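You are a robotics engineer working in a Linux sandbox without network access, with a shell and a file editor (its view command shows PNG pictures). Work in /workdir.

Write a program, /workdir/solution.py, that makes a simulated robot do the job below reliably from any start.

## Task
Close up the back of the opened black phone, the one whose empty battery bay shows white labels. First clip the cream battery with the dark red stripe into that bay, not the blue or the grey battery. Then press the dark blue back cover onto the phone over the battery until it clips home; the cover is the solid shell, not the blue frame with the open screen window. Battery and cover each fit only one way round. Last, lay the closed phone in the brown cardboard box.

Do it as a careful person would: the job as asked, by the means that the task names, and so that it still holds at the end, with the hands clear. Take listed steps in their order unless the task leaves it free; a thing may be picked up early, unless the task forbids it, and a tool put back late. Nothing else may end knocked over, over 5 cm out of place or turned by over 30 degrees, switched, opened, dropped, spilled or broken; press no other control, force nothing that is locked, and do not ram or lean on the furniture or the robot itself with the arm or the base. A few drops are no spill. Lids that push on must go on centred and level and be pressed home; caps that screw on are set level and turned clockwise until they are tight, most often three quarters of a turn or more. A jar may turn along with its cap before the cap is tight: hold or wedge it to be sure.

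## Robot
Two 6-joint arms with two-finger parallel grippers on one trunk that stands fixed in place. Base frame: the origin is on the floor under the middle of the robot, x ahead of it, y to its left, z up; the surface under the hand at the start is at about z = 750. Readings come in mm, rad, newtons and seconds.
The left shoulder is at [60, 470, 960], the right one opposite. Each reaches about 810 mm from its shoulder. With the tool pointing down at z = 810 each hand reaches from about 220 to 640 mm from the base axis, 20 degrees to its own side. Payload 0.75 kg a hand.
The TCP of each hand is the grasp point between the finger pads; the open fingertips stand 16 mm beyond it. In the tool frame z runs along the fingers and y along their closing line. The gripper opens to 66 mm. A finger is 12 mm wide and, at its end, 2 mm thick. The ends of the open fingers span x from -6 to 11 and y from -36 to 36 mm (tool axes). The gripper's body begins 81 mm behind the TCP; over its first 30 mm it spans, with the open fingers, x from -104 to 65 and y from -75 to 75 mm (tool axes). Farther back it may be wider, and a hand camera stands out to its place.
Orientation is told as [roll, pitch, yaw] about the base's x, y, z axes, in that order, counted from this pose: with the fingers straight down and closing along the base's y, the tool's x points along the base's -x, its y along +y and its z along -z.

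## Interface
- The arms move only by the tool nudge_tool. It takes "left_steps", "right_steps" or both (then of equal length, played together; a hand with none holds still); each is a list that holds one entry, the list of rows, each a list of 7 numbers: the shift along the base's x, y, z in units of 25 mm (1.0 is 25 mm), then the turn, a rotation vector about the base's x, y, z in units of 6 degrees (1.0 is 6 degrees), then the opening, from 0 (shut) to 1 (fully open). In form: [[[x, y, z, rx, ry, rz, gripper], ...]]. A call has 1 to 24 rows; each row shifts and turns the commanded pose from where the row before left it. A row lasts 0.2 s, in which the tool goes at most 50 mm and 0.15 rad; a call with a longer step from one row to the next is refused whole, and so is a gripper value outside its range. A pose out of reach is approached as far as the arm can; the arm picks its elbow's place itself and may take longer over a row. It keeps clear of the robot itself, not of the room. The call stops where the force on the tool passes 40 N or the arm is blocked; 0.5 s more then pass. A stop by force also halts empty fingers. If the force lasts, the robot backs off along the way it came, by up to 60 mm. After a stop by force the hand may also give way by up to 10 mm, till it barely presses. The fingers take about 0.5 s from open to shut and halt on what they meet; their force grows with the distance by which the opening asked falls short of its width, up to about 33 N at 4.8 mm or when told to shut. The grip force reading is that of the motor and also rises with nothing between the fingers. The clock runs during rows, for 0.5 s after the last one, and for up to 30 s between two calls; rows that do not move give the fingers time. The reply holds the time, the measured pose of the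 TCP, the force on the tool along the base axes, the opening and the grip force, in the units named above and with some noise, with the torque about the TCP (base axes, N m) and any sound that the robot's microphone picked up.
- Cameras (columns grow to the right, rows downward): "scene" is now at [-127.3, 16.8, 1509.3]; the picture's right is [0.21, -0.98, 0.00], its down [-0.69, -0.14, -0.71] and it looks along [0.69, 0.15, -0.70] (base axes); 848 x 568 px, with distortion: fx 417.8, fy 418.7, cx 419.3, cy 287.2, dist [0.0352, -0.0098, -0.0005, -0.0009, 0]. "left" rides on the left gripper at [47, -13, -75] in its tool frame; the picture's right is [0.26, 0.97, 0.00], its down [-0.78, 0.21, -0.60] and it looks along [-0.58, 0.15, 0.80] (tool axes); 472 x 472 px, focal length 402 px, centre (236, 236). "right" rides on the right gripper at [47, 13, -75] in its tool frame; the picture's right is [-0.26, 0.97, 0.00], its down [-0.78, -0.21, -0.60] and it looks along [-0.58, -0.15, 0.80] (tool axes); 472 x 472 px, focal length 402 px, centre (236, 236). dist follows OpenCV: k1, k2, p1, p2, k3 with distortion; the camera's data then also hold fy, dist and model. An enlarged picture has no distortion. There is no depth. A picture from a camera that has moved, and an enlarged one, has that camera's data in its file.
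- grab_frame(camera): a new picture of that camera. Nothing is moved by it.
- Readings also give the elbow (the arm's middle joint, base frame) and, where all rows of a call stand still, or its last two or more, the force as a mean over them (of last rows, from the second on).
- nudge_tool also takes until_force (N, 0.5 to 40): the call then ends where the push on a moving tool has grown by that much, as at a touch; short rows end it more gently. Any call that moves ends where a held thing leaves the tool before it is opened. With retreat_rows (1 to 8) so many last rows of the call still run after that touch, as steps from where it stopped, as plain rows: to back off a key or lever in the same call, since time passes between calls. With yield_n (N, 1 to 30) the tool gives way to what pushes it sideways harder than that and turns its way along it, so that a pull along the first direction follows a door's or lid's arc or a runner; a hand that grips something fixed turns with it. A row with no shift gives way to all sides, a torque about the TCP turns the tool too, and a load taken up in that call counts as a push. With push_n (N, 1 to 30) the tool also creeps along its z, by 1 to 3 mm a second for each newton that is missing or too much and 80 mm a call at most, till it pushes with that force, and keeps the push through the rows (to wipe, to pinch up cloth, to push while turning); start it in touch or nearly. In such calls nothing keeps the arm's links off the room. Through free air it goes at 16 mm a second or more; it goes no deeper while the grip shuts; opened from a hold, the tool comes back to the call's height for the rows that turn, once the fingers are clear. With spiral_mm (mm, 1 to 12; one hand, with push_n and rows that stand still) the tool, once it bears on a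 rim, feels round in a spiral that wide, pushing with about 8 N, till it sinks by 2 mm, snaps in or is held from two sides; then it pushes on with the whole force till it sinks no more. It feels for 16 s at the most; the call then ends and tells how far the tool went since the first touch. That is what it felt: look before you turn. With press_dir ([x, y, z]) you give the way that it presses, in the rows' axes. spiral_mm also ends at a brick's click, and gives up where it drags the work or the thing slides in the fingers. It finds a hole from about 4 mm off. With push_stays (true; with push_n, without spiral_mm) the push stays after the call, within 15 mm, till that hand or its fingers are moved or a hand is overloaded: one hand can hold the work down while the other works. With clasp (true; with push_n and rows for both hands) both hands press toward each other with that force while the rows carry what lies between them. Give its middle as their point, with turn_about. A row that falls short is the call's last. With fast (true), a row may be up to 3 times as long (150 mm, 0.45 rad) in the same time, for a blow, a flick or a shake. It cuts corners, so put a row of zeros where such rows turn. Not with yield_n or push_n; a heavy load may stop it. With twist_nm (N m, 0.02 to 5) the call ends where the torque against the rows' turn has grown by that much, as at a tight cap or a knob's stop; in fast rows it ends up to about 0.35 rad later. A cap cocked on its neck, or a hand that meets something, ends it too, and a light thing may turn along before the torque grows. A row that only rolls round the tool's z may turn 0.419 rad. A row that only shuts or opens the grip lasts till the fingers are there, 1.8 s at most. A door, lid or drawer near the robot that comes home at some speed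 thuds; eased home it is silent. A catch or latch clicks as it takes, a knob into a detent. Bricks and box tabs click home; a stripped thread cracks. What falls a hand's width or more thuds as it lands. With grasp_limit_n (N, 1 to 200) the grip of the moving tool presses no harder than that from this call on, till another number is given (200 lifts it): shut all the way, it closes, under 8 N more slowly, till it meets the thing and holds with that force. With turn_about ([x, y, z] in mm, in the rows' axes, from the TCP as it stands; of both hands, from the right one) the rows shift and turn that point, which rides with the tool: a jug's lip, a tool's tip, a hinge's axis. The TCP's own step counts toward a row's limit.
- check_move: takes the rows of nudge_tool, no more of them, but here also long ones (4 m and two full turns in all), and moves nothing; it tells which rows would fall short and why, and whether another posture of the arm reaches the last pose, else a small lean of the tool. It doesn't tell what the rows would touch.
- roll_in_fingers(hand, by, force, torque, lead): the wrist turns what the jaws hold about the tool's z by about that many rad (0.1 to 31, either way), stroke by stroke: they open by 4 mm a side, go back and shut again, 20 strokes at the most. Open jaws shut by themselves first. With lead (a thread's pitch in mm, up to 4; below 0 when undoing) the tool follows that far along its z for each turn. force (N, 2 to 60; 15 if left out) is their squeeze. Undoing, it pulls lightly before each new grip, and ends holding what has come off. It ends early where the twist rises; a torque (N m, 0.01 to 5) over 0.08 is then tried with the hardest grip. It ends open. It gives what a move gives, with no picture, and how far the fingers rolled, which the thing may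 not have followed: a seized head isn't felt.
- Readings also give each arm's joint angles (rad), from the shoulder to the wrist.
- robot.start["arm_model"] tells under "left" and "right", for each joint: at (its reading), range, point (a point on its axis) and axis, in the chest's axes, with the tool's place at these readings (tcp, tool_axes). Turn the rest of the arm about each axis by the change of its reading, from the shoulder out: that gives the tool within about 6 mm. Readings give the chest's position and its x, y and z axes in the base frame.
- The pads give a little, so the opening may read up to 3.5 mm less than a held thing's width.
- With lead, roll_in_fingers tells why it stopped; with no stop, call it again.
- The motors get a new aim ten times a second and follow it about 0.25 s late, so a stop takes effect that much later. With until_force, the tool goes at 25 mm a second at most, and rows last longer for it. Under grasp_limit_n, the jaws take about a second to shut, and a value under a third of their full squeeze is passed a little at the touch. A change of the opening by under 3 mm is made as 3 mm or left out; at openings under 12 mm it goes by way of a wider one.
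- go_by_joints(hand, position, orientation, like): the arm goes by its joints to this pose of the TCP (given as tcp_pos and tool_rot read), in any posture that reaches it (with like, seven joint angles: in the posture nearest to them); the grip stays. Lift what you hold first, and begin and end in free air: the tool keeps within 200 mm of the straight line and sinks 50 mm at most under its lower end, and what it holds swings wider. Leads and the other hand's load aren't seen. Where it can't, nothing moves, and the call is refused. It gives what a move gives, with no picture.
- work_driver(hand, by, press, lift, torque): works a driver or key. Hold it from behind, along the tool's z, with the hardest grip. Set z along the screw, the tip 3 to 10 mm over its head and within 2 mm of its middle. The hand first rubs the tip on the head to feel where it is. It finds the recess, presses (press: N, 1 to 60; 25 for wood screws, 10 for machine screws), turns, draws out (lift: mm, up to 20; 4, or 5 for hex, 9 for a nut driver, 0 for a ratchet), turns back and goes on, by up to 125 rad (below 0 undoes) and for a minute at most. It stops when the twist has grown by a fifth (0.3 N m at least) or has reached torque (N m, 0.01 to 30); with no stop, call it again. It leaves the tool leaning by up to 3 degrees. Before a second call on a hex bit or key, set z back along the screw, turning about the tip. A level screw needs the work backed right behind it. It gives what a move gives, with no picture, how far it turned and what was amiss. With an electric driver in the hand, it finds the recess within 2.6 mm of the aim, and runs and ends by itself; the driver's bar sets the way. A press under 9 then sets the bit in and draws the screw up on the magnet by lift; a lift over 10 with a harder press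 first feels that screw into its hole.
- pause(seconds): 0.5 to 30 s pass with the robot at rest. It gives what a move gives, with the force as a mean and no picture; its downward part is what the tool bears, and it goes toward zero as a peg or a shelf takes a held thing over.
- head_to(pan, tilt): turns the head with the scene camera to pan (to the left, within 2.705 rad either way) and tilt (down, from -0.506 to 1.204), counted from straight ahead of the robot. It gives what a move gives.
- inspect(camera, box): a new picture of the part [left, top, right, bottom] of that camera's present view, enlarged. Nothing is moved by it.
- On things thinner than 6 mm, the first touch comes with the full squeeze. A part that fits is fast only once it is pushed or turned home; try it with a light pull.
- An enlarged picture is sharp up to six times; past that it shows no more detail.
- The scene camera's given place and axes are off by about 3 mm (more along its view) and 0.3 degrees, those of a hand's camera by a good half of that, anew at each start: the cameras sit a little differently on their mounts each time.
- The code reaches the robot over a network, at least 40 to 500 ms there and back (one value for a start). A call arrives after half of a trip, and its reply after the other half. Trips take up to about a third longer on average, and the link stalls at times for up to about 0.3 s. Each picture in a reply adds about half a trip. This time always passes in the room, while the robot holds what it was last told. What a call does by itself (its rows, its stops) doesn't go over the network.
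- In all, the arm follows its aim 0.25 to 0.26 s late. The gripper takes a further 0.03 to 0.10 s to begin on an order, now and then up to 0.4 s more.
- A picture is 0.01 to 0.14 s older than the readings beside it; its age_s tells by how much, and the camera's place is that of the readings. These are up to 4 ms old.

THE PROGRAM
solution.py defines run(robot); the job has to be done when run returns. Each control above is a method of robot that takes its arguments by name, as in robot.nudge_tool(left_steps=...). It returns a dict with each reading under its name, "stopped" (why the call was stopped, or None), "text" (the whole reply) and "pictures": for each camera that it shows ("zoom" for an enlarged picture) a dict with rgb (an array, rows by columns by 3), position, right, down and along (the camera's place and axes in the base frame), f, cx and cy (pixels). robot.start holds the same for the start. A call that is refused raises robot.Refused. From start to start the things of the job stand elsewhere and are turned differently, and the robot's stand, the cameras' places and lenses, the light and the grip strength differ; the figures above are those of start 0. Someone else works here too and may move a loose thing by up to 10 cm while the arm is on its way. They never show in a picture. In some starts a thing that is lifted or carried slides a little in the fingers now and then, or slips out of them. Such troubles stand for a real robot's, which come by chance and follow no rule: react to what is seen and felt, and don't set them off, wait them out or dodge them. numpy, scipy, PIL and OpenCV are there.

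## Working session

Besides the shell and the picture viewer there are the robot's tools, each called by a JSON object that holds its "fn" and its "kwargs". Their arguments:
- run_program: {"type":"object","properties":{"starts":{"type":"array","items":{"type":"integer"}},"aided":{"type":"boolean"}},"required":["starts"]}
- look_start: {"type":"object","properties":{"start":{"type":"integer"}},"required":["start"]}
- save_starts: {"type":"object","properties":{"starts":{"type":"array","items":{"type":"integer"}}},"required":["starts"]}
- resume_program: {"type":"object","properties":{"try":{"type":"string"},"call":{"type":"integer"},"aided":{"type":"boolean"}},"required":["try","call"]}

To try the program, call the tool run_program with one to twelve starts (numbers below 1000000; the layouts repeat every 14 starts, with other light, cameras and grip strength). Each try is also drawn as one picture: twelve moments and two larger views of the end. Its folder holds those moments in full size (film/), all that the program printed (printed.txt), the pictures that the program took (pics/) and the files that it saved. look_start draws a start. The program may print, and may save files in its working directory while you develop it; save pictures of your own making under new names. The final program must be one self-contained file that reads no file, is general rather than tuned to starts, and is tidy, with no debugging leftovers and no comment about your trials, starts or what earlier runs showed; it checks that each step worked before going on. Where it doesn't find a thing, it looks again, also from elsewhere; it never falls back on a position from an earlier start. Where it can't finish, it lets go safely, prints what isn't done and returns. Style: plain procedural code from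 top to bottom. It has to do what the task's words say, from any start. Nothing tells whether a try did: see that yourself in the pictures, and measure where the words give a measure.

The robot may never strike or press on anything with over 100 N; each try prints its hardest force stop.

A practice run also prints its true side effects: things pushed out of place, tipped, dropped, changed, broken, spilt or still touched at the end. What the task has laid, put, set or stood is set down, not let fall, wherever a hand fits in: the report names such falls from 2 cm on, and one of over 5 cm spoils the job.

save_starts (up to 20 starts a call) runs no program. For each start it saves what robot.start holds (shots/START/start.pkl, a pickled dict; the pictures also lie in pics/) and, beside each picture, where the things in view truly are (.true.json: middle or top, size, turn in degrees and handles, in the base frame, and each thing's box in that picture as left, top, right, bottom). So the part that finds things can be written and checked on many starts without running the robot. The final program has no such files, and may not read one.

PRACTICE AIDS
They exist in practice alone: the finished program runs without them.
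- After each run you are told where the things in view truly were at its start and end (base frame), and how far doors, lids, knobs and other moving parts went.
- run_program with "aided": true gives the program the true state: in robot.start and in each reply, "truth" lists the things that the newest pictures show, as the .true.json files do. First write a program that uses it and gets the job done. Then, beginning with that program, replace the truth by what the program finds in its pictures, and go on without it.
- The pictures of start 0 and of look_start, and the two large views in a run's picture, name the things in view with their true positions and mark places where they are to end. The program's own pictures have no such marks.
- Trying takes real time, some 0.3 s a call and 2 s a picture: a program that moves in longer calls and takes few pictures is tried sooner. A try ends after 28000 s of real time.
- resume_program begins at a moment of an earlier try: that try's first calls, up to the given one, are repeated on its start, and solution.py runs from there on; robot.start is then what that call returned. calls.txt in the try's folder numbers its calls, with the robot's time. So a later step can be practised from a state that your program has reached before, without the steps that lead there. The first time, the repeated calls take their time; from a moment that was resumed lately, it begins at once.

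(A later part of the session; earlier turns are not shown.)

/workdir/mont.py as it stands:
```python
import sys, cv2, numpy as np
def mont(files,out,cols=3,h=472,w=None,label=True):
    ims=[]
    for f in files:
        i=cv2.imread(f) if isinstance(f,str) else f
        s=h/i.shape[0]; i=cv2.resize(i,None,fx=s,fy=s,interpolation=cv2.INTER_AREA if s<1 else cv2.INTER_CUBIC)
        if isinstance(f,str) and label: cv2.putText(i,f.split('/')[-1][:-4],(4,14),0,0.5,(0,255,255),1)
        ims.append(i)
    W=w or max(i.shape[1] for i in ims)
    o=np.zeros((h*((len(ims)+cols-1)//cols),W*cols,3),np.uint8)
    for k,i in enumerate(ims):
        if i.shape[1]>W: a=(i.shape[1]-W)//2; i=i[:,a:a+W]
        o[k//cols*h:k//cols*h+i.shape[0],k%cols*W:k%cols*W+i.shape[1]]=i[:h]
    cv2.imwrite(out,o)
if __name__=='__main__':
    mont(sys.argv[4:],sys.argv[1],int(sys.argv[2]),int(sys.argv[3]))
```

```bash
cd /workdir && cat src/f_job.py
```

```text
# ---------------------------------------------------------------- the job

WORK_PLACE = shift(280, -30, BENCH) @ turn(z=-90)
BOX_DEPTH = 6.5
# fits: 1 goes into the phone, -1 goes over it. tilt: roll and pitch while a corner is tucked in, with dip to go.
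PARTS = {
    "battery": {"phone": "phone", "home": BATTERY_HOME, "fits": 1, "hand": "right", "turned": True,
                "depth": 2.8, "tolerance": (3, 2.5, 0.9), "tilt": (10, 11), "dip": 2.5,
                "stops": ((-14, -8, 30), (-9, -5.5, 18), (-6, -4, 10)),
                "strokes": ((-3, -3, 0), (-3, 1.5, 0), (1.5, 1.5, 0)),
                "aside": shift(275, -165, BENCH) @ turn(z=-60)},
    "cover": {"phone": "loaded phone", "home": COVER_HOME, "fits": -1, "hand": "left", "turned": False,
              "depth": 5.0, "tolerance": (4, 3, 1.3), "tilt": (8, 3.2), "dip": 0.8,
              "stops": ((-100, -9, 32), (-40, -8, 19), (-9, -7, 11)),
              "strokes": ((-4.5, -4, 0), (4, -4, 0), (4.5, 3, 0), (7.5, 3.5, 0)),
              "aside": shift(270, 170, BENCH) @ turn(z=-75)},
}


def room_at(name, place, but=None):
    """How much room a thing and the open fingers round it would have at place, with one other thing left out."""
    points = np.vstack([outline(name), apply(grip_at(0, 6), gripper_points(FULL_OPEN))])
    return clearance(apply(place, points), bodies_but(name.split()[-1], but))


def free_place(name):
    """A place on the bench with room round it, near the one that suits the thing best."""
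    part = PARTS.get(name.split()[-1])
    best = shift(z=size_of(name)[2]) @ (part["aside"] if part else WORK_PLACE)
    xs, ys = (range(-10, 31, 5), range(-50, 91, 5)) if part else (range(-10, 11, 5), range(-10, 31, 5))
    places = [shift(x, y) @ best for x in xs for y in ys]
    return max(places, key=lambda place: min(room_at(name, place), 25) - 0.2 * norm(place[:3, 3] - best[:3, 3]))


def lay_out(name, pose, place):
    """Carry a thing to place with the same face up; tells whether a grip was found for that."""
    part = PARTS.get(name, {"depth": 6, "hand": "right", "tolerance": (5, 3, 2)})
    choice = choose_grip(name, pose, place, part["depth"], (part["hand"], other(part["hand"])), (False, True))
    if choice:
        log("lay out", name, choice[0], desc(place), choice[1][:3, 3])
        pick_up(choice[0], model_for(name, pose), pose, choice[1], part["tolerance"])
        set_down(choice[0], place)
        remember(name, place)
    return bool(choice)


def plan_turning(name, pose):
    """The hand, the grip and the tool's poses that lay a part face up in a free place, or None."""
    rest = free_place(name)
    places = [shift(x) @ rest @ turn(z=yaw) for yaw in (0, -30, 30, -75, 75, 105, -105, 150, -150, 180) for x in (0, 25)]
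    best = None
    for (hand, grip, quarter, lean), place in itertools.product(edge_grips(name, pose)[:4], places):
        tools = swing_down(name, hand, grip, quarter, lean, place) if room_at(name, place) > 5 else []
        if len(tools) >= 5:
            return hand, grip, tools
        if len(tools) > len(best[2] if best else []):
            best = hand, grip, tools
    return best


def turn_face_up(name, pose):
    """Take a part that leans, stands or lies face down and lay it face up; tells whether a way was found for that."""
    plan = plan_turning(name, pose)
    if plan:
        hand, grip, tools = plan
        log("swing", hand, desc(grip), desc(tools[0] @ inv(grip)), len(tools))
        pick_up(hand, model_for(name, pose), pose, grip, (3.5, 3, 1.3))
        carry(hand, shift(z=14) @ tools[0])
        for tool in tools:
            move(hand, tool, 4)
        let_go(hand)
    return bool(plan)


def put_in_free_place(name, pose):
    """Move a thing to, or at least toward, where it lies face up and the hands and the head camera get at it well."""
    place = free_place(name)
    if (pose[2, 2] > 0 and lay_out(name, pose, place)) or (name in PARTS and turn_face_up(name, pose)):
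        return
    for yaw in (0, 60, -60, 120) if pose[2, 2] < -0.85 else ():
        face_down = place @ turn(z=yaw) @ upper_face(name, pose)
        if plan_turning(name, face_down) and lay_out(name, pose, face_down):
            return
    push_clear(model_for(name, pose), pose)


def tuck_poses(hand, name, phone):
    """Poses of a leaning part in the phone's frame: on its way down, with one corner dipped in, and drawn to both walls.

    The strokes lead away from the shoulder, as the way down does.
    """
    part = PARTS[name]
    ways = np.where(outward(hand, phone) @ phone[:2, :2] < 0, -1, 1)
    sides = ways * part["fits"]
    corner = size_of(name) * [*sides / 2, -1]
    tilt = turn(y=sides[0] * part["tilt"][1]) @ turn(x=-sides[1] * part["tilt"][0])
    return [part["home"] @ shift(*corner + [x * ways[0], y * ways[1], z + part["dip"]]) @ tilt @ shift(*-corner)
            for x, y, z in part["stops"] + part["strokes"]]


def rehearse(hand, name, phone, poses, grip):
    """Go the way down to the phone with the empty hand; gives the phone's pose as seen from each stop."""
    model = PARTS[name]["phone"]
    phone = sight(hand, model, phone, before(hand, phone @ poses[0] @ grip, 15), size_of(model)[1] + 15)
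    sightings = []
    for pose in poses[:3]:
        move(hand, phone @ pose @ grip, 5)
        phone, _ = look(hand, model, phone, STEADY if sightings else NEAR_BY)
        sightings.append(phone)
    remember("phone", phone)
    return sightings


def tuck_in(hand, name, poses, sightings):
    """Put the held part in its place on the phone and let go."""
    arm, model = arms[hand], PARTS[name]["phone"]
    carry(hand, sightings[0] @ poses[0] @ inv(arm["held"]))
    in_hand(hand)
    seen, _ = look(hand, model, sightings[0], ON_BENCH, 25, (name, arm["held"]))
    log("moved", desc(inv(sightings[0]) @ seen))
    moved = seen @ inv(sightings[0]) if norm(seen[:2, 3] - sightings[0][:2, 3]) > 2 else np.eye(4)
    for pose, sighting in zip(poses[1:3], sightings[1:]):
        move(hand, moved @ sighting @ pose @ inv(arm["held"]), 5)
        in_hand(hand)
        seen, _ = look(hand, "plain phone", moved @ sighting, KNOWN, held=(name, arm["held"]), least=0)
        moved = seen @ inv(sighting)
        log("moved", desc(inv(sighting) @ seen))
    phone = moved @ sightings[-1]
    remember("phone", phone)
    ways, ahead = np.sign(poses[-1] - poses[3])[:2, 3], np.zeros(2)
    for pose in poses[3:]:
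        glide(hand, phone @ shift(*ahead) @ pose @ inv(arm["held"]))
        ahead = ways * np.maximum(0, ways * (inv(phone) @ tool_pose(hand) @ arm["held"] - pose)[:2, 3])
        log(off_plan(hand, name, phone, pose))
    let_go(hand)


def get_ready(name):
    """Shift the phone and a part until the part can be fitted from where both lie.

    Gives the part's pose, and the grip to take it with, or None if it lies in its place on the phone already.
    """
    part = PARTS[name]
    for rounds in range(6):
        world["setbacks"] += rounds > 1
        pose = find(name)
        if at_phone(name, pose, 1):
            if np.all(abs(gap_between(world["bodies"]["phone"][0] @ part["home"], pose)) < [12, 12, 15, 0.25, 0.25, 0.15]):
                return pose, None
        elif tilt_of(pose) < 8:
            phone = find(part["phone"])
            if not (at_phone(name, pose, 1) or at_work_place(phone, name)):
                put_in_free_place(part["phone"], phone)
                continue
            choice = choose_grip(name, pose, phone @ part["home"], part["depth"], [part["hand"]], [part["turned"]], (0, -0.12, 0.12))
            if choice and not at_phone(name, pose, 1):
                return pose, choice[1]
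        put_in_free_place(name, pose)
    raise Trouble(f"the {name} and the phone still lie awkwardly")


def at_work_place(phone, name):
    """Whether both hands can work on the phone where it lies, once the part is lifted."""
    offset = gap_between(phone, WORK_PLACE)
    room = min(4, room_at("phone", free_place("phone"), name) - 8)
    return abs(offset[0]) < 18 and -18 < offset[1] < 38 and norm(offset[3:]) < 0.2 and room_at("phone", phone, name) > room


def seat_battery(guess):
    """Look at the battery on the phone; gives its pose, and whether it lies in the bay."""
    hand = PARTS["battery"]["hand"]
    move(hand, before(hand, level(guess) @ grip_at(0, 0, turned=True), 30), 12)
    battery, view = look(hand, "battery", guess, span=14)
    note_phone(view, "battery", battery)
    seat = inv(world["bodies"]["phone"][0] @ BATTERY_HOME) @ battery
    log("SEAT battery", desc(seat), truth("battery"))
    return battery, norm(seat[:2, 3]) < 2.2 and abs(seat[2, 3]) < 5 and tilt_of(seat) < 12


def seat_cover(cover):
    """Look at the cover on the phone, and push it toward an edge that rides on the phone until it drops over.

    Gives its pose, and whether it lies level.
    """
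    hand, phone = PARTS["cover"]["hand"], world["bodies"]["phone"][0]
    for pushes in range(4):
        set_opening(hand, FULL_OPEN)
        move(hand, before(hand, level(cover) @ grip_at(-30, 0), 45), 12)
        cover, _ = look(hand, "cover", cover, span=14)
        seat = inv(phone @ COVER_HOME) @ cover
        rises = seat[2, :2] * size_of("cover")[:2] + [1.3, 0]   # until it is pressed, the windows' end stands higher
        log("SEAT cover", desc(seat), rises, truth("cover"))
        if abs(rises).max() < 3.2 or tilt_of(seat) > 12 or pushes == 3:
            break
        uphill = np.sign(rises) * (abs(rises) == abs(rises).max())
        start = level(cover) @ shift(*-uphill * (size_of("cover")[:2] / 2 + [10, 14])) @ grip_at(0, 8)
        shove(hand, start, 12 * level(cover)[:3, :2] @ uphill)
    remember("phone", placed(cover[:3, 3] - COVER_HOME[:3, 3], phone))
    return cover, abs(rises).max() < 4.5


def press_home(name, pose):
    """Press on a part that lies in its place on the phone until it is heard to clip in."""
    hand = PARTS[name]["hand"]
    set_opening(hand, 14)
    for x in size_of(name)[0] * np.array([0, 0.28, -0.2]):
        grip = grip_at(x, 0, PARTS[name]["turned"])
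        move(hand, before(hand, pose @ grip, 18), 10)
        move(hand, before(hand, pose @ grip, 2), 5)
        press(hand, 26)
        rise(hand, 20, 8)
        if world["snaps"]:
            break
    set_opening(hand, FULL_OPEN)


def fit_part(name, seat):
    """Lay a part on the phone unless it lies there already, and clip it in; if it lies wrongly, take it off again."""
    part = PARTS[name]
    hand = part["hand"]
    pose, grip = get_ready(name)
    if grip is None:
        hover(hand, before(hand, level(pose) @ grip_at(0, 0, part["turned"]), 50))
    else:
        poses = tuck_poses(hand, name, world["bodies"]["phone"][0])
        sightings = rehearse(hand, name, world["bodies"]["phone"][0], poses, grip)
        pick_up(hand, name, pose, grip, part["tolerance"])
        tuck_in(hand, name, poses, sightings)
        pose = world["bodies"]["phone"][0] @ part["home"]
    keep(name + "_tucked")
    pose, seated = seat(pose)
    if seated and not world["snaps"]:
        press_home(name, level(pose))
        pose, seated = seat(pose)
    if not (seated and world["snaps"]):
        put_in_free_place(name, pose)
        raise Trouble(f"the {name} did not clip in")
    forget(name)


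def plan_laying(box):
    """The hand, the tool's last pose in the box and the grip's offset that lay the phone there with room all round.

    The tool leans outward to reach that far, and its long block points back over the near wall.
    """
    walls = [body for name, body in world["bodies"].items() if name.startswith("box")]
    grid = np.array(list(itertools.product(range(-32, 33, 8), range(-32, 33, 8), (0, 8, 15))))
    spots = apply(box, grid + [0, 0, -46])
    options = []
    for hand, lean, swing in itertools.product(HANDS, range(10, 44, 3), range(-39, 66, 8)):
        back = -outward(hand, box)
        place = placed([0, 0, 0], box) @ turn(z=np.degrees(np.arctan2(back[1], back[0])) + SIDE[hand] * swing - yaw_of(box))
        tool = place @ grip_at(0, BOX_DEPTH, lean=lean)
        wrists = spots + tool[:3, 3] - 200 * (inv(arms[hand]["skew"]) @ tool)[:3, 2]
        stretch = norm(wrists[:, :2] - [60, 470 * SIDE[hand]], axis=1)
        reached = np.flatnonzero(stretch < 578)
        points = apply(tool, gripper_points(58))
        hand_room = clearance(points[points[:, 2] < 70] + spots[reached, None], walls)
        for offset in (0, 15, 30):
            phone_room = clearance(apply(place @ shift(-offset), outline("closed phone")) + spots[reached, None], walls)
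            costs = (0.6 * lean + 0.15 * offset + grid[reached, 2] + 22 * (swing < 9) + 6 * (hand == "right")
                     + np.maximum(0, stretch[reached] - 548) ** 2 / 60
                     + 2.5 * np.maximum(0, 24 - phone_room) + 2.5 * np.maximum(0, 17 - hand_room))
            options += [(cost, hand, shift(*spots[index]) @ tool, offset)
                        for cost, index, clear in zip(costs, reached, (phone_room > 11) & (hand_room > 4)) if clear]
    for _, hand, tool, offset in sorted(options, key=lambda option: option[0]):
        if all(joints_for(hand, over(hand, tool, up)) is not None for up in range(-8, 110, 13)):
            return hand, tool, offset
    raise Trouble("no hand reaches into the box")


def over(hand, tool, height):
    """A pose above tool that needs no straighter an arm."""
    return shift(*-outward(hand, tool) * max(height, 0) ** 2 / 800, height) @ tool


def lies_in(box, phone):
    pose = inv(box) @ phone
    return np.all(abs(pose[:2, 3]) < size_of("box")[:2] / 2 - 20) and pose[2, 3] < -25 and tilt_of(pose) < 10


def box_phone():
    """Lay the closed phone in the box: its low end meets the floor first, then it turns level between the fingertips."""
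    box = find("box")
    phone = find("closed phone")
    if lies_in(box, phone):
        return
    hand, tool, offset = plan_laying(box)
    log("laying", hand, desc(inv(box) @ tool @ inv(grip_at(0, BOX_DEPTH))), offset, joints_for(hand, tool).round(3).tolist())
    grips = [grip_at(offset, BOX_DEPTH), grip_at(-offset, BOX_DEPTH, turned=True)]
    grips = [grip for grip in grips if grip_room(hand, "closed phone", phone, grip)]
    if not grips:
        put_in_free_place("closed phone", phone)
        raise Trouble(f"the closed phone lay awkwardly for the {hand} hand")
    grip = min(grips, key=lambda entry: abs(joints_for(hand, phone @ entry)[5] - joints_for(hand, tool)[5]))
    held = pick_up(hand, "closed phone", phone, grip, (5, 3, 1.6))
    hang = (60 - offset) * np.sin(np.radians(tilt_of(inv(box) @ tool @ held)))
    carry(hand, shift(*-15 * outward(hand, tool)) @ over(hand, tool, 68 + hang))
    in_hand(hand)
    view = area_view(FAR_AREA)
    hide_arm(view, hand)
    seen, shares = fit(view, "box", box, [10, 10, 1, 0.5, 0.5, 10], (8, 5, 3, 2))
    note(view, "box", seen, shares)
    if merit_of(shares) < 0.6 or norm((inv(box) @ seen)[:2, 3]) > 7 or abs(yaw_of(inv(box) @ seen)) > 5:
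        raise Trouble("the box is no longer where it was")
    move(hand, over(hand, tool, 68 + hang), 10)
    follow(hand, [reach(hand, over(hand, tool, hang + height)) for height in range(60, 10, -8)])
    for height in np.arange(hang + 4, -9, -7):
        move(hand, over(hand, tool, height), 4)
        slope = tilt_of(inv(box) @ tool_pose(hand) @ in_hand(hand))
        log("down", round(height), "slope", round(slope, 1), reading(hand, "contact_force"), tool_pose(hand)[:3, 3] - tool[:3, 3], joints_now(hand)[1:3].round(3).tolist())
        if slope < 7:
            break
    pose = tool_pose(hand) @ arms[hand]["held"]
    let_go(hand, 7.5)
    pose, _ = look(hand, "closed phone", pose)
    log("lies", desc(inv(box) @ pose))
    move(hand, over(hand, tool, 90), 12)
    if not lies_in(box, pose):
        raise Trouble("the phone does not lie flat in the box")
```

```bash
cd /workdir && cat mains/common.py && grep -E "swing|push clear|lay out|BYSTANDER|Trouble|TRUTH" runs/049_start59/out.txt | cut -c1-220
```

```text
import sys,pickle,os
def desc(p): return f"{p[:3,3].round(1)} rpy {Rotation.from_matrix(p[:3,:3]).as_euler('xyz',degrees=True).round(1)}"
def sh(s): return ' '.join(f'{k}:{v:.2f}' for k,v in sorted(s.items()))
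def extra(r):
    return [l for l in r['text'].split('\n') if not l.startswith(('left_','right_','time','chest','head pan')) and 'joints allow' not in l]
NCALL=[0]; TRUE={}; BYST={}; TN={'opened keypad phone':'phone','phone back cover':'cover','cream phone battery':'battery'}
def truth(name=None):
    if name is None:
        if TRUE: call('grab_frame',camera='scene')
        return 'TRUTH '+' '.join(f"{k}{[int(v) for v in t['centre']]} yaw {int(t['yaw']-90)} tilt {t.get('tilt')}" for k,t in TRUE.items())
    if name not in TRUE or 'phone' not in TRUE: return ''
    P,Q=(shift(*TRUE[k]['centre'])@turn(z=TRUE[k]['yaw']-90) for k in ('phone',name)); d=inv(P@PARTS[name]['home'])@Q
    return f"true {d[:3,3].round(0)} yaw {yaw_of(d):.0f} tilt {TRUE[name].get('tilt')}"
def true_pose(name):
    t=TRUE.get({'closed phone':'cover'}.get(name,name.split()[-1]))
    return f"TRUE {[int(v) for v in t['centre'][:2]]} top {t['foot_top_z'][1]:.0f} yaw {t['yaw']-90:.0f} tilt {t.get('tilt')}" if t else ''
def off_plan(hand,name,phone,pose):
    return 'off plan '+desc(inv(phone@pose)@tool_pose(hand)@arms[hand]['held'])+str(reading(hand,'contact_force'))
_call=call
def call(name,**a):
    r=_call(name,**a); NCALL[0]+=1
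    if name=='nudge_tool':
        h='left' if 'left_steps' in a else 'right'
        open('trace.txt','a').write(f"{NCALL[0]} {h[0]} n{len(a[h+'_steps'][0])} q{np.round(r[h+'_joint angles'],3)[[0,1,3,5]].tolist()} p{np.round(r[h+'_tcp_pos']).astype(int).tolist()} F{np.round(r[h+'_contact_force']).astype(int).tolist()} o{r[h+'_opening']} {'STOP' if r['stopped'] else ''}\n")
    for t in r.get('truth') or []:
        if t['name'] in TN: TRUE[TN[t['name']]]=t
        elif 'centre' in t and ('yaw' in t or 'now' in t):
            now=np.r_[t['centre'],t.get('yaw',t.get('now'))]; was=BYST.setdefault(t['name'],now)
            if abs(now-was).max()>2.5: print('   BYSTANDER',t['name'],'#',NCALL[0],was,'->',now); BYST[t['name']]=now
    if name in('nudge_tool','pause') and (extra(r) or r['stopped']): print('   #',NCALL[0],r['time'],r['stopped'],extra(r))
    return r
SHOT=[0]
def shot(view,items,tag=''):
    im=(255*(view['rgb'][...,::-1]/255.)**.75).astype(np.uint8).copy()
    for name,pose in items:
        m=MODELS[name]; s=showing(view,m,pose)
        for a in project(view,apply(pose,m['points'][s])):
            if 0<a[0]<im.shape[1] and 0<a[1]<im.shape[0] and not view['hidden'][int(a[1]),int(a[0])]: cv2.circle(im,(int(a[0]*4-2),int(a[1]*4-2)),3,(0,255,0),-1,cv2.LINE_AA,2)
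    cv2.putText(im,f'{SHOT[0]} {tag}',(5,20),0,.6,(0,0,255),2); cv2.imwrite(f'v{SHOT[0]:03d}.jpg',im); SHOT[0]+=1
def keep(tag,**kw):
    pickle.dump((arms,{k:v for k,v in world.items() if k not in('robot','readings')},world['robot'].start.get('arm_model'),kw),open(f'state_{tag}_{NCALL[0]}.pkl','wb')); print('KEPT',tag,'call',NCALL[0])
def restore(robot,tag):
    import glob; a,w,m,kw=pickle.load(open(glob.glob(f'/workdir/runs/{tag[0]}/state_*_{tag[1]}.pkl')[0],'rb')); NCALL[0]=tag[1]
    for h in HANDS: arms[h].update(a[h])
    world.update(w); world.update(robot=robot,readings=robot.start)
    if 'left_tcp_pos' not in robot.start: call('pause',seconds=.5)
    return kw
def note(view,name,pose,shares,args=None,tag=""):
    pickle.dump((dict(view,rgb=view['rgb'].astype(np.uint8)),name,pose,args),open(f'w{SHOT[0]:03d}.pkl','wb'))
    print(f'  [{SHOT[0]}] #{NCALL[0]}',name,desc(pose),sh(shares),tag); shot(view,[(name,pose)],name)
def log(*a): print('  ',*a)
def work(robot,first=0):
    ok=True
    for index,(text,step) in list(enumerate(STEPS))[first:]:
        log("STEP",text); world["snaps"]=0
        ok=achieve(text,step)
        if not ok: print("Not done:",text); break
        keep(f"step{index}")
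    if achieve("take the hands away",clear_hands) and ok: print("Done.")
def run(robot):
    sys.stdout=open('out.txt','w',buffering=1); np.set_printoptions(suppress=True,linewidth=250,precision=1)
    try: test(robot)
    except SystemExit as e: print('EXIT',e)
    except Exception:
        import traceback; print('CRASH',traceback.format_exc()[-900:])
   lay out phone right [270.  -30.  760.5] rpy [  0.   0. -90.] [-3.2  0.  10.4]
Trouble while trying to clip the battery into the phone: FORCED the held thing left the tool
   TRUTH phone[274, -31, 756] yaw -91 tilt 1 cover[350, 150, 781] yaw 0 tilt 0 battery[293, -132, 753] yaw -255 tilt 180
   lay out battery right [ 270. -180.  750.] rpy [180.   0. -60.] [ 21.2  -0.  -18.6]
Trouble while trying to clip the battery into the phone: the right arm was stopped: stopped in row 6 (right hand): the held thing left the tool; the commanded pose is now the measured one
   TRUTH phone[274, -31, 756] yaw -91 tilt 1 cover[350, 150, 781] yaw 0 tilt 0 battery[276, -179, 753] yaw -246 tilt 180
   lay out battery right [ 270. -180.  750.] rpy [180.   0. -60.] [ -3.2  -0.  -18.6]
   lay out battery right [ 270. -180.  750.] rpy [180.   0. -60.] [  3.2  -0.  -18.6]
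Trouble while trying to clip the battery into the phone: the battery is nowhere to be seen
   TRUTH phone[274, -31, 756] yaw -91 tilt 1 cover[350, 150, 781] yaw 0 tilt 0 battery[269, -184, 753] yaw -241 tilt 180
   lay out battery right [ 270. -180.  750.] rpy [180.   0. -60.] [-21.2  -0.  -15.6]
Trouble while trying to clip the battery into the phone: the tumbled battery is not where the right hand expects it
   TRUTH phone[274, -31, 756] yaw -91 tilt 1 cover[350, 150, 781] yaw 0 tilt 0 battery[269, -184, 753] yaw -241 tilt 180
Trouble while trying to clip the battery into the phone: the battery is nowhere to be seen
   TRUTH phone[274, -31, 756] yaw -91 tilt 1 cover[350, 150, 781] yaw 0 tilt 0 battery[269, -184, 753] yaw -241 tilt 180
   lay out battery right [ 270. -180.  755.] rpy [  0.   0. -60.] [ 9.6  0.  13.6]
Trouble while trying to clip the battery into the phone: the battery did not clip in
   TRUTH phone[274, -32, 756] yaw -93 tilt 1 cover[350, 150, 781] yaw 0 tilt 0 battery[271, -185, 753] yaw -241 tilt 180
```

```bash
cd /workdir && grep -E "swing|push clear|lay out|BYSTANDER|Trouble|TRUTH" runs/049_start29/out.txt | cut -c1-220; echo; grep -E "swing|push clear|lay out|BYSTANDER|Trouble|TRUTH" runs/049_start60/out.txt | cut -c1-200 | uniq | head -50
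```

```text
   lay out phone left [280.  -30.  760.5] rpy [  0.   0. -90.] [ 3.2  0.  10.4]
Trouble while trying to clip the battery into the phone: the left arm was stopped: stopped in row 8 (left hand): the held thing left the tool; the commanded pose is now the measured one
   TRUTH phone[282, 90, 756] yaw -12 tilt 1 battery[400, -50, 788] yaw 0 tilt 0 cover[400, 200, 781] yaw 0 tilt 0
   lay out phone left [280.  -30.  760.5] rpy [  0.   0. -90.] [ 3.2  0.  10.4]
Trouble while trying to clip the battery into the phone: FORCED the held thing left the tool
   TRUTH phone[286, -23, 756] yaw -90 tilt 1 battery[339, -43, 753] yaw -1 tilt 180 cover[400, 200, 781] yaw 0 tilt 0
   lay out battery right [ 275. -165.  750.] rpy [180.   0. -60.] [ 21.2  -0.  -18.6]
Trouble while trying to clip the battery into the phone: the right arm was stopped: stopped in row 9 (right hand): the held thing left the tool; the commanded pose is now the measured one
   TRUTH phone[277, -23, 756] yaw -94 tilt 1 battery[318, -75, 759] yaw -35 tilt 167 cover[400, 200, 781] yaw 0 tilt 0
   lay out battery right [ 275. -165.  750.] rpy [180.   0. -60.] [  3.2  -0.  -15.6]
   swing right [ 34.8   0.  -14.1] rpy [  0.  41. 180.] [ 300.  -139.1  777. ] rpy [  0. -78. -90.] 5
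Trouble while trying to press the back cover home: FORCED the held thing left the tool
   TRUTH phone[278, -20, 756] yaw -94 tilt 1 battery[277, -42, 758] yaw -94 tilt 1 cover[370, 170, 767] yaw -22 tilt 33
   push clear cover left 17 [-29.  -74.5   0. ] [12.8 32.9 26.5]
   BYSTANDER solder wire spool # 275 [416. 200. 763.  90.] -> [401. 161. 763.  93.]
   BYSTANDER solder wire spool # 276 [401. 161. 763.  93.] -> [400. 154. 764.  93.]
   BYSTANDER solder wire spool # 300 [400. 154. 764.  93.] -> [402. 150. 764.  94.]
   BYSTANDER solder wire spool # 302 [402. 150. 764.  94.] -> [409. 140. 764.  92.]
Trouble while trying to press the back cover home: the left arm was stopped: stopped in row 5 (left hand): the force on the tool passed its limit at 40 N (the readings are from after the stop); the commanded pose is now 
   TRUTH phone[278, -20, 756] yaw -94 tilt 1 battery[277, -42, 758] yaw -94 tilt 1 cover[356, 111, 755] yaw -37 tilt 2
   BYSTANDER solder wire spool # 326 [409. 140. 764.  92.] -> [414. 134. 764.  93.]
   BYSTANDER solder wire spool # 328 [414. 134. 764.  93.] -> [422. 124. 764.  91.]
Trouble while trying to press the back cover home: the left arm was stopped: stopped in row 5 (left hand): the force on the tool passed its limit at 40 N (the readings are from after the stop); the commanded pose is now 
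   TRUTH phone[278, -20, 756] yaw -94 tilt 1 battery[277, -42, 758] yaw -94 tilt 1 cover[365, 102, 755] yaw -44 tilt 2
   BYSTANDER solder wire spool # 352 [422. 124. 764.  91.] -> [425. 121. 764.  92.]
   BYSTANDER solder wire spool # 354 [425. 121. 764.  92.] -> [431. 113. 764.  91.]
   BYSTANDER solder wire spool # 356 [431. 113. 764.  91.] -> [426. 118. 763.  92.]
   BYSTANDER solder wire spool # 359 [426. 118. 763.  92.] -> [433. 111. 764.  92.]
   BYSTANDER solder wire spool # 361 [433. 111. 764.  92.] -> [439. 102. 764.  91.]
   BYSTANDER solder wire spool # 363 [439. 102. 764.  91.] -> [432. 111. 763.  93.]
   BYSTANDER solder wire spool # 364 [432. 111. 763.  93.] -> [435. 108. 763.  92.]
   BYSTANDER solder wire spool # 366 [435. 108. 763.  92.] -> [440. 102. 764.  94.]
   BYSTANDER solder wire spool # 368 [440. 102. 764.  94.] -> [447.  89. 764.  91.]
   BYSTANDER solder wire spool # 370 [447.  89. 764.  91.] -> [438.  99. 784.  82.]
   BYSTANDER solder wire spool # 371 [438.  99. 784.  82.] -> [454.  92. 765. 101.]
Trouble while trying to press the back cover home: the cover is not where the left hand expects it
   TRUTH phone[278, -20, 756] yaw -94 tilt 1 battery[277, -42, 758] yaw -94 tilt 1 cover[374, 70, 754] yaw -65 tilt 0
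   BYSTANDER solder wire spool # 396 [454.  92. 765. 101.] -> [458.  88. 764. 103.]
   BYSTANDER solder wire spool # 398 [458.  88. 764. 103.] -> [463.  85. 764. 106.]

   lay out phone right [270.  -30.  760.5] rpy [  0.   0. -90.] [-3.2  0.  10.4]
Trouble while trying to clip the battery into the phone: the right arm was stopped: stopped in row 8 (right hand): the held thing left the tool; the commanded pose is now the measured one
   TRUTH phone[295, -13, 756] yaw -49 tilt 1 battery[350, -100, 788] yaw 0 tilt 0 cover[350, 150, 781] yaw 0 tilt 0
   lay out phone right [270.  -30.  760.5] rpy [  0.   0. -90.] [-3.2  0.  10.4]
Trouble while trying to clip the battery into the phone: FORCED the held thing left the tool
   TRUTH phone[269, -32, 756] yaw -91 tilt 1 battery[301, -91, 776] yaw -41 tilt 25 cover[350, 150, 781] yaw 0 tilt 0
   lay out battery right [ 265. -180.  755.] rpy [  0.   0. -60.] [-15.9   0.   10.6]
Trouble while trying to clip the battery into the phone: the fingers do not come to the right place at the battery
   TRUTH phone[269, -32, 756] yaw -91 tilt 1 battery[301, -91, 776] yaw -41 tilt 25 cover[350, 150, 781] yaw 0 tilt 0
   lay out battery right [ 265. -180.  755.] rpy [  0.   0. -60.] [-15.9   0.   10.6]
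Trouble while trying to clip the battery into the phone: the fingers do not come to the right place at the battery
   TRUTH phone[269, -32, 756] yaw -91 tilt 1 battery[301, -91, 776] yaw -41 tilt 25 cover[350, 150, 781] yaw 0 tilt 0
   lay out battery right [ 265. -180.  755.] rpy [  0.   0. -60.] [-9.5  0.  10.6]
Trouble while trying to press the back cover home: FORCED the held thing left the tool
   TRUTH phone[271, -31, 756] yaw -90 tilt 1 battery[271, -53, 758] yaw -90 tilt 1 cover[259, 3, 762] yaw -89 tilt 10
   lay out cover left [260. 195. 757.] rpy [  0.   0. -75.] [17.5  0.   8.4]
```

```bash
cd /workdir && cat shots.py | head -20; awk '/FORCED/{c++} c>=2' runs/049_start29/out.txt | cut -c1-170 | head -40; sed -n '/^26[0-9] /,/^305 /p' runs/049_start29/trace.txt | cut -c1-100
```

```text
import sys,glob
from mont import mont
d=sys.argv[1] if sys.argv[1]!='-' else sorted(glob.glob('runs/*'))[-1]
fs=sorted(glob.glob(d+'/v*.jpg'))
if len(sys.argv)>2: fs=[fs[int(i)] for i in sys.argv[2:]]
mont(fs,'tmp/a.png',min(4,len(fs)) if len(fs)!=6 else 3,350 if len(fs)>6 else 420)
Trouble while trying to press the back cover home: FORCED the held thing left the tool
   TRUTH phone[278, -20, 756] yaw -94 tilt 1 battery[277, -42, 758] yaw -94 tilt 1 cover[370, 170, 767] yaw -22 tilt 33
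KEPT trouble call 262
  [92] #265 cover [360.6 167.  783.6] rpy [ 19.3   0.1 -21.6] body:0.79 windows:0.86 
  [93] #268 cover [368.8 161.2 773.3] rpy [ 33.1  -1.4 -21.3] body:0.99 windows:0.99 TRUE [370, 170] top 784 yaw -22 tilt 33
  [94] #268 plain phone [273.5 -29.3 763.9] rpy [ -0.    0.1 -93.8] body:0.00 
   push clear cover left 17 [-29.  -74.5   0. ] [12.8 32.9 26.5]
  [95] #271 cover [371.5 162.4 770.2] rpy [ 34.8  -1.2 -21.8] body:0.98 windows:0.60 
   BYSTANDER solder wire spool # 275 [416. 200. 763.  90.] -> [401. 161. 763.  93.]
   BYSTANDER solder wire spool # 276 [401. 161. 763.  93.] -> [400. 154. 764.  93.]
  [96] #280 cover [349.6 121.7 760.2] rpy [  2.7   0.5 -30.3] body:0.96 windows:1.00 
  [97] #281 loaded phone [279.9 -18.8 760.3] rpy [ -0.8   0.2 -93.9] battery:1.00 body:1.00 cap:1.00 stripe:1.00 
  [98] #285 loaded phone [276.1 -29.3 763.3] rpy [  0.1   0.  -93.9] battery:1.00 body:1.00 cap:0.88 stripe:0.91 
  [99] #287 loaded phone [275.1 -29.2 763.5] rpy [ -0.1   0.1 -93.9] battery:1.00 body:1.00 cap:0.59 stripe:0.90 
  [100] #289 loaded phone [274.1 -29.2 763.9] rpy [ -0.1   0.1 -93.8] battery:0.94 body:0.99 cap:1.00 stripe:1.00 
  [101] #291 loaded phone [273.3 -29.4 764. ] rpy [ -0.1   0.1 -93.8] battery:0.99 body:1.00 cap:1.00 stripe:1.00 
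  [102] #296 cover [349.2 113.7 760.3] rpy [  3.2  -0.5 -30.4] body:0.75 windows:1.00 
  [103] #299 cover [348.1 112.8 759.3] rpy [  3.3  -0.5 -30.3] body:0.78 windows:1.00 
   BYSTANDER solder wire spool # 300 [400. 154. 764.  93.] -> [402. 150. 764.  94.]
  [104] #301 cover [349.4 109.5 759.4] rpy [  3.4  -0.5 -32.2] body:0.79 windows:1.00 
   BYSTANDER solder wire spool # 302 [402. 150. 764.  94.] -> [409. 140. 764.  92.]
   # 302 498.6 stopped in row 5 (left hand): the force on the tool passed its limit at 40 N (the readings are from after the stop); the commanded pose is now the measured
Trouble while trying to press the back cover home: the left arm was stopped: stopped in row 5 (left hand): the force on the tool passed its limit at 40 N (the readings ar
   TRUTH phone[278, -20, 756] yaw -94 tilt 1 battery[277, -42, 758] yaw -94 tilt 1 cover[356, 111, 755] yaw -37 tilt 2
KEPT trouble call 303
   # 304 500.6 None ['stops so far: 1, the hardest at 40 N']
   # 305 503.1 None ['stops so far: 1, the hardest at 40 N']
  [105] #306 cover [356.  112.6 759.2] rpy [  2.6   0.4 -36.8] body:0.96 windows:1.00 
  [106] #307 loaded phone [279.8 -18.8 760.4] rpy [ -0.8   0.1 -93.9] battery:1.00 body:1.00 cap:1.00 stripe:1.00 
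   # 308 506.9 None ['stops so far: 1, the hardest at 40 N']
   # 309 511.3 None ['stops so far: 1, the hardest at 40 N']
   # 310 512.6 None ['stops so far: 1, the hardest at 40 N']
  [107] #311 loaded phone [276.  -29.1 763.3] rpy [  0.   -0.  -93.9] battery:0.99 body:1.00 cap:1.00 stripe:0.91 
   # 312 515.3 None ['stops so far: 1, the hardest at 40 N']
  [108] #313 loaded phone [275.2 -29.2 763.4] rpy [ -0.1   0.  -93.9] battery:0.96 body:1.00 cap:0.59 stripe:0.90 
   # 314 519.8 None ['stops so far: 1, the hardest at 40 N']
  [109] #315 loaded phone [273.9 -29.5 763.9] rpy [ -0.1   0.  -93.9] battery:0.97 body:0.99 cap:1.00 stripe:0.97 
   # 316 522.4 None ['stops so far: 1, the hardest at 40 N']
  [110] #317 loaded phone [273.6 -29.6 763.9] rpy [ -0.    0.1 -93.8] battery:0.99 body:1.00 cap:1.00 stripe:1.00 
   # 318 523.8 None ['stops so far: 1, the hardest at 40 N']
260 l n6 q[0.789, 0.466, 1.777, 0.834] p[367, 160, 815] F[6, -8, -7] o50.8 
261 l n2 q[0.791, 0.466, 1.777, 0.834] p[367, 161, 815] F[12, -10, -6] o58.9 
263 l n4 q[0.792, 0.391, 1.745, 0.956] p[364, 162, 855] F[-3, 2, -9] o58.9 
264 l n8 q[0.611, -0.365, 2.255, 1.22] p[252, 326, 968] F[11, -8, 1] o58.9 
266 l n2 q[0.607, -0.365, 2.257, 1.225] p[252, 328, 967] F[4, -5, -2] o65.7 
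267 l n11 q[0.838, 0.298, 1.887, 0.939] p[319, 173, 857] F[-9, 12, 1] o65.7 
269 l n2 q[0.84, 0.302, 1.88, 0.939] p[320, 171, 857] F[-3, 5, 3] o65.7 
270 l n23 q[0.705, 0.415, 1.73, 1.021] p[375, 188, 848] F[-13, 10, 1] o65.7 
272 l n2 q[0.703, 0.415, 1.726, 1.025] p[375, 188, 849] F[-11, 9, 0] o14.6 
273 l n6 q[0.663, 0.426, 1.829, 0.867] p[382, 208, 820] F[3, -2, 5] o14.6 
274 l n5 q[0.682, 0.504, 1.798, 0.812] p[386, 195, 794] F[-12, 10, 4] o14.3 
275 l n24 q[0.831, 0.567, 1.677, 0.876] p[359, 133, 795] F[-11, 13, 4] o14.6 
276 l n4 q[0.843, 0.581, 1.648, 0.89] p[358, 124, 794] F[-10, 14, 5] o14.3 
277 l n5 q[0.848, 0.545, 1.625, 0.958] p[357, 123, 817] F[-1, 3, -9] o14.6 
278 l n4 q[0.848, 0.469, 1.587, 1.072] p[357, 123, 861] F[-1, 2, -10] o14.6 
279 l n18 q[0.637, -0.347, 2.239, 1.255] p[249, 327, 968] F[9, -9, 2] o14.6 
282 l n2 q[0.635, -0.349, 2.243, 1.26] p[248, 328, 968] F[6, -6, -2] o62.3 
283 l n18 q[1.061, 0.34, 1.868, 0.801] p[271, 102, 846] F[-7, 13, 2] o62.3 
284 l n3 q[1.087, 0.419, 1.822, 0.759] p[274, 85, 826] F[-7, 14, 4] o62.3 
286 l n5 q[1.114, 0.469, 1.777, 0.754] p[271, 71, 816] F[-6, 13, 3] o62.3 
288 l n14 q[1.178, 0.635, 1.531, 0.827] p[267, 10, 801] F[-6, 17, 3] o62.3 
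290 l n8 q[1.206, 0.731, 1.37, 0.902] p[265, -20, 795] F[-6, 20, 3] o62.3 
292 l n2 q[1.206, 0.735, 1.367, 0.902] p[264, -21, 794] F[-5, 13, 1] o66.0 
293 l n4 q[1.208, 0.672, 1.323, 1.004] p[265, -25, 837] F[2, -1, -8] o66.0 
294 l n11 q[0.881, 0.34, 1.822, 0.981] p[323, 161, 856] F[8, -11, -5] o66.0 
295 l n3 q[0.874, 0.421, 1.81, 0.908] p[326, 152, 826] F[-10, 12, 5] o66.0 
297 l n5 q[0.88, 0.518, 1.679, 0.93] p[347, 128, 816] F[-11, 14, 2] o66.0 
298 l n6 q[0.89, 0.588, 1.644, 0.895] p[350, 119, 793] F[-10, 13, 4] o66.0 
300 l n4 q[0.897, 0.593, 1.634, 0.876] p[353, 112, 792] F[-10, 16, 19] o66.0 
302 l n6 q[0.899, 0.606, 1.607, 0.866] p[359, 104, 794] F[11, -13, 2] o66.0 STOP
304 l n5 q[0.899, 0.492, 1.546, 1.044] p[359, 103, 862] F[0, 3, -9] o66.0 
305 l n9 q[0.616, -0.375, 2.267, 1.225] p[248, 328, 967] F[10, -9, 0] o66.0 
```

```bash
cd /workdir && python3 shots.py runs/049_start29 92 93 95 96 102 104
```

```text
(no output)
```

View /workdir/tmp/a.png

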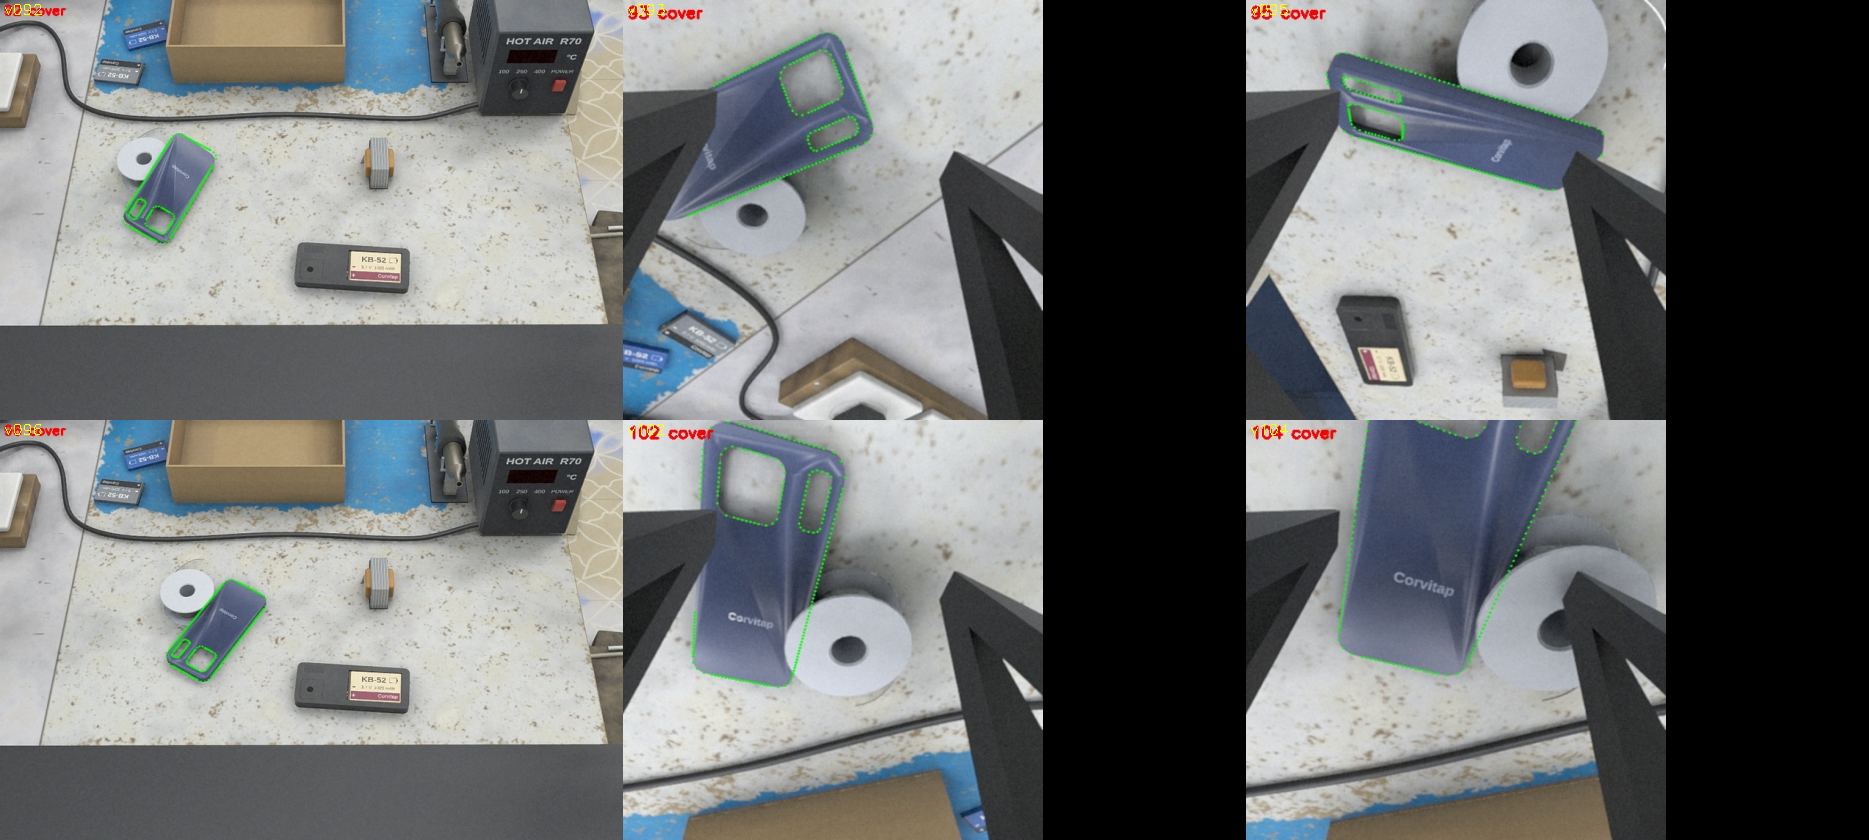

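```bash
cd /workdir && awk '/FORCED/{c++} c>=1' runs/049_start59/out.txt | grep -v "stops so far" | cut -c1-150 | head -75
```

```text
Trouble while trying to clip the battery into the phone: FORCED the held thing left the tool
   TRUTH phone[274, -31, 756] yaw -91 tilt 1 cover[350, 150, 781] yaw 0 tilt 0 battery[293, -132, 753] yaw -255 tilt 180
KEPT trouble call 65
  [22] #68 tumbled battery [ 301.3 -130.8  737. ] rpy [177.4  -1.7 -76.1] body:1.00 cap:1.00 
  [23] #72 tumbled battery [ 293.6 -125.8  749.1] rpy [179.7   0.7 -74.6] body:1.00 cap:1.00 TRUE [293, -132] top 755 yaw -255 tilt 180
  [24] #72 plain phone [273.2 -24.3 758.5] rpy [ -0.    0.1 -90.4] body:1.00 
   lay out battery right [ 270. -180.  750.] rpy [180.   0. -60.] [ 21.2  -0.  -18.6]
  [25] #75 tumbled battery [ 293.7 -127.7  750.5] rpy [-179.6    0.9  -74.9] body:1.00 
  [26] #77 tumbled battery [ 293.  -127.3  750.2] rpy [-179.2    0.7  -74.8] body:1.00 
  [27] #79 tumbled battery [ 292.9 -127.7  749.8] rpy [-179.3    0.9  -74.8] body:1.00 
  [28] #81 tumbled battery [ 292.6 -127.8  749.6] rpy [-179.3    0.9  -74.8] body:1.00 
   miss [-0.1  1.  -0.9]
  [29] #84 tumbled battery [ 292.7 -127.6  750.1] rpy [-179.2    0.7  -74.8] body:1.00 
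  [30] #86 tumbled battery [ 292.9 -127.5  749.9] rpy [-179.3    0.8  -74.8] body:1.00 
  [31] #88 tumbled battery [ 292.6 -128.   749.7] rpy [-179.4    0.9  -74.8] body:1.00 
   miss [-1.   0.4  0.1]
  [32] #91 tumbled battery [ 293.4 -127.5  766.5] rpy [-179.4    1.5  -74.7] body:1.00 
   # 92 129.8 stopped in row 6 (right hand): the held thing left the tool; the commanded pose is now the measured one ['stopped in row 6 (right hand):
Trouble while trying to clip the battery into the phone: the right arm was stopped: stopped in row 6 (right hand): the held thing left the tool; the c
   TRUTH phone[274, -31, 756] yaw -91 tilt 1 cover[350, 150, 781] yaw 0 tilt 0 battery[276, -179, 753] yaw -246 tilt 180
KEPT trouble call 93
  [33] #96 tumbled battery [430.3 -72.3 792.6] rpy [ 15.5 -56.3 160.8] body:0.80 cap:0.53 
  [34] #101 tumbled battery [433.7 -69.9 819.2] rpy [ 14.1 -53.2 168.4] body:0.09 cap:0.85 TRUE [276, -179] top 755 yaw -246 tilt 180
  [35] #121 tumbled battery [ 277.5 -170.9  751.8] rpy [-179.6   -0.   -66.1] body:0.87 cap:0.92 
  [36] #125 tumbled battery [ 277.  -173.6  749.4] rpy [178.6   0.8 -65.1] body:1.00 cap:1.00 TRUE [276, -179] top 755 yaw -246 tilt 180
  [37] #125 plain phone [273.3 -23.3 758.7] rpy [  0.    0.  -90.4] body:1.00 
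   lay out battery right [ 270. -180.  750.] rpy [180.   0. -60.] [ -3.2  -0.  -18.6]
  [38] #128 tumbled battery [ 276.2 -175.1  750.1] rpy [-179.5   -0.6  -65.7] body:1.00 cap:1.00 
  [39] #130 tumbled battery [ 275.5 -174.1  749.3] rpy [-179.5    0.9  -65.3] body:1.00 cap:1.00 
  [40] #132 tumbled battery [ 275.2 -174.3  749.6] rpy [-179.     0.5  -65.5] body:0.99 cap:1.00 
  [41] #134 tumbled battery [ 275.  -174.4  749.3] rpy [-179.2    0.6  -65.4] body:0.97 cap:1.00 
   miss [0.8 0.7 0.3]
  [42] #137 tumbled battery [ 274.9 -174.2  766.4] rpy [-178.9    0.5  -65.4] body:1.00 cap:1.00 
   press [-3.6 -6.3  3.2] [ 270.2 -176.9  770.6]
   press [ 0.4 -1.5  6. ] [ 269.4 -177.9  768.4]
   press [3.4 3.4 5.6] [ 269.1 -178.   768. ]
   press [-0.6 -3.5 11. ] [ 268.9 -178.   767.9]
  [43] #149 tumbled battery [431.  -72.5 791.9] rpy [ 15.2 -56.3 161. ] body:0.80 cap:0.53 
  [44] #154 tumbled battery [434.3 -69.2 818.8] rpy [ 14.8 -52.2 168.5] body:0.06 cap:0.85 TRUE [271, -185] top 756 yaw -241 tilt 179
  [45] #177 tumbled battery [ 270.4 -168.3  774.6] rpy [-179.6    0.1  -61. ] body:0.93 
  [46] #181 tumbled battery [ 271.9 -179.1  750. ] rpy [177.7   1.  -59.8] body:1.00 cap:1.00 TRUE [271, -185] top 756 yaw -241 tilt 179
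  [47] #181 plain phone [273.8 -23.8 759.6] rpy [  0.    0.3 -90.4] body:1.00 
   lay out battery right [ 270. -180.  750.] rpy [180.   0. -60.] [  3.2  -0.  -18.6]
  [48] #184 tumbled battery [ 271.5 -181.   750.3] rpy [-179.7    1.4  -60.5] body:1.00 
  [49] #186 tumbled battery [ 270.4 -180.5  749.9] rpy [-179.1    0.4  -60.2] body:1.00 
  [50] #188 tumbled battery [ 270.4 -180.5  749.9] rpy [-179.     0.1  -60. ] body:1.00 cap:0.83 
  [51] #190 tumbled battery [ 269.9 -180.4  749.9] rpy [-178.6    0.1  -60. ] body:1.00 cap:0.83 
   miss [ 0.6 -0.3 -0.2]
  [52] #193 tumbled battery [ 270.6 -178.8  766. ] rpy [-178.7    0.1  -59.7] body:0.97 cap:0.90 
   press [-4.3 -4.5  4.3] [ 270.4 -180.8  771.9]
   press [-1.9 -4.1  4. ] [ 269.8 -181.3  769.5]
   press [0.9 1.7 7.8] [ 269.4 -181.7  768.8]
   press [ 3.   2.1 10.4] [ 269.4 -181.6  768.6]
  [53] #205 tumbled battery [430.8 -72.5 792.1] rpy [ 15.3 -56.4 161. ] body:0.80 cap:0.53 
  [54] #210 tumbled battery [434.4 -54.4 816.5] rpy [ 10.7 -53.7 170.5] body:0.03 cap:0.80 TRUE [269, -184] top 755 yaw -241 tilt 180
  [55] #233 tumbled battery [ 269.1 -188.2  773. ] rpy [29.5  3.5 27.6] body:0.88 
  [56] #237 tumbled battery [ 279.4 -190.6  769.7] rpy [29.1  6.4 33. ] body:0.43 cap:0.27 TRUE [269, -184] top 755 yaw -241 tilt 180
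Trouble while trying to clip the battery into the phone: the battery is nowhere to be seen
   TRUTH phone[274, -31, 756] yaw -91 tilt 1 cover[350, 150, 781] yaw 0 tilt 0 battery[269, -184, 753] yaw -241 tilt 180
KEPT trouble call 241
  [57] #244 tumbled battery [429.  -72.2 794.3] rpy [ 15.6 -56.2 160.4] body:0.80 cap:0.53 
  [58] #249 tumbled battery [437.9 -57.1 823.6] rpy [ 10.7 -54.5 170.5] body:0.03 cap:0.78 TRUE [269, -184] top 755 yaw -241 tilt 180
  [59] #272 tumbled battery [449.4 -68.5 784.2] rpy [ 0.8 53.4 -0.6] body:0.97 cap:0.46 
  [60] #272 tumbled battery [ 276.  -184.1  762.5] rpy [ -5.1  32.8 -65.2] body:1.00 
  [61] #276 tumbled battery [ 265.6 -170.7  734. ] rpy [ -4.3  25.2 -58.4] body:0.59 cap:0.92 TRUE [269, -184] top 755 yaw -241 tilt 180
  [62] #276 plain phone [272.2 -25.5 759.8] rpy [ -0.2   0.3 -90.3] body:1.00 
   lay out battery right [ 270. -180.  750.] rpy [180.   0. -60.] [-21.2  -0.  -15.6]
  [63] #279 tumbled battery [ 255.4 -168.3  724.9] rpy [179.2  24.1 -62.7] body:0.60 cap:0.59 
Trouble while trying to clip the battery into the phone: the tumbled battery is not where the right hand expects it
   TRUTH phone[274, -31, 756] yaw -91 tilt 1 cover[350, 150, 781] yaw 0 tilt 0 battery[269, -184, 753] yaw -241 tilt 180
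KEPT trouble call 280
  [64] #284 tumbled battery [429.7 -72.2 793.5] rpy [ 15.7 -56.2 160.3] body:0.82 cap:0.53 
  [65] #289 tumbled battery [433.7 -68.9 817. ] rpy [ 14.3 -52.2 168.8] body:0.06 cap:0.85 TRUE [269, -184] top 755 yaw -241 tilt 180
  [66] #312 tumbled battery [ 269.2 -188.7  772.3] rpy [28.4  3.9 27.5] body:0.90 
  [67] #316 tumbled battery [ 277.8 -188.   763.3] rpy [29.9  4.7 29.7] body:0.32 cap:0.38 TRUE [269, -184] top 755 yaw -241 tilt 180
```

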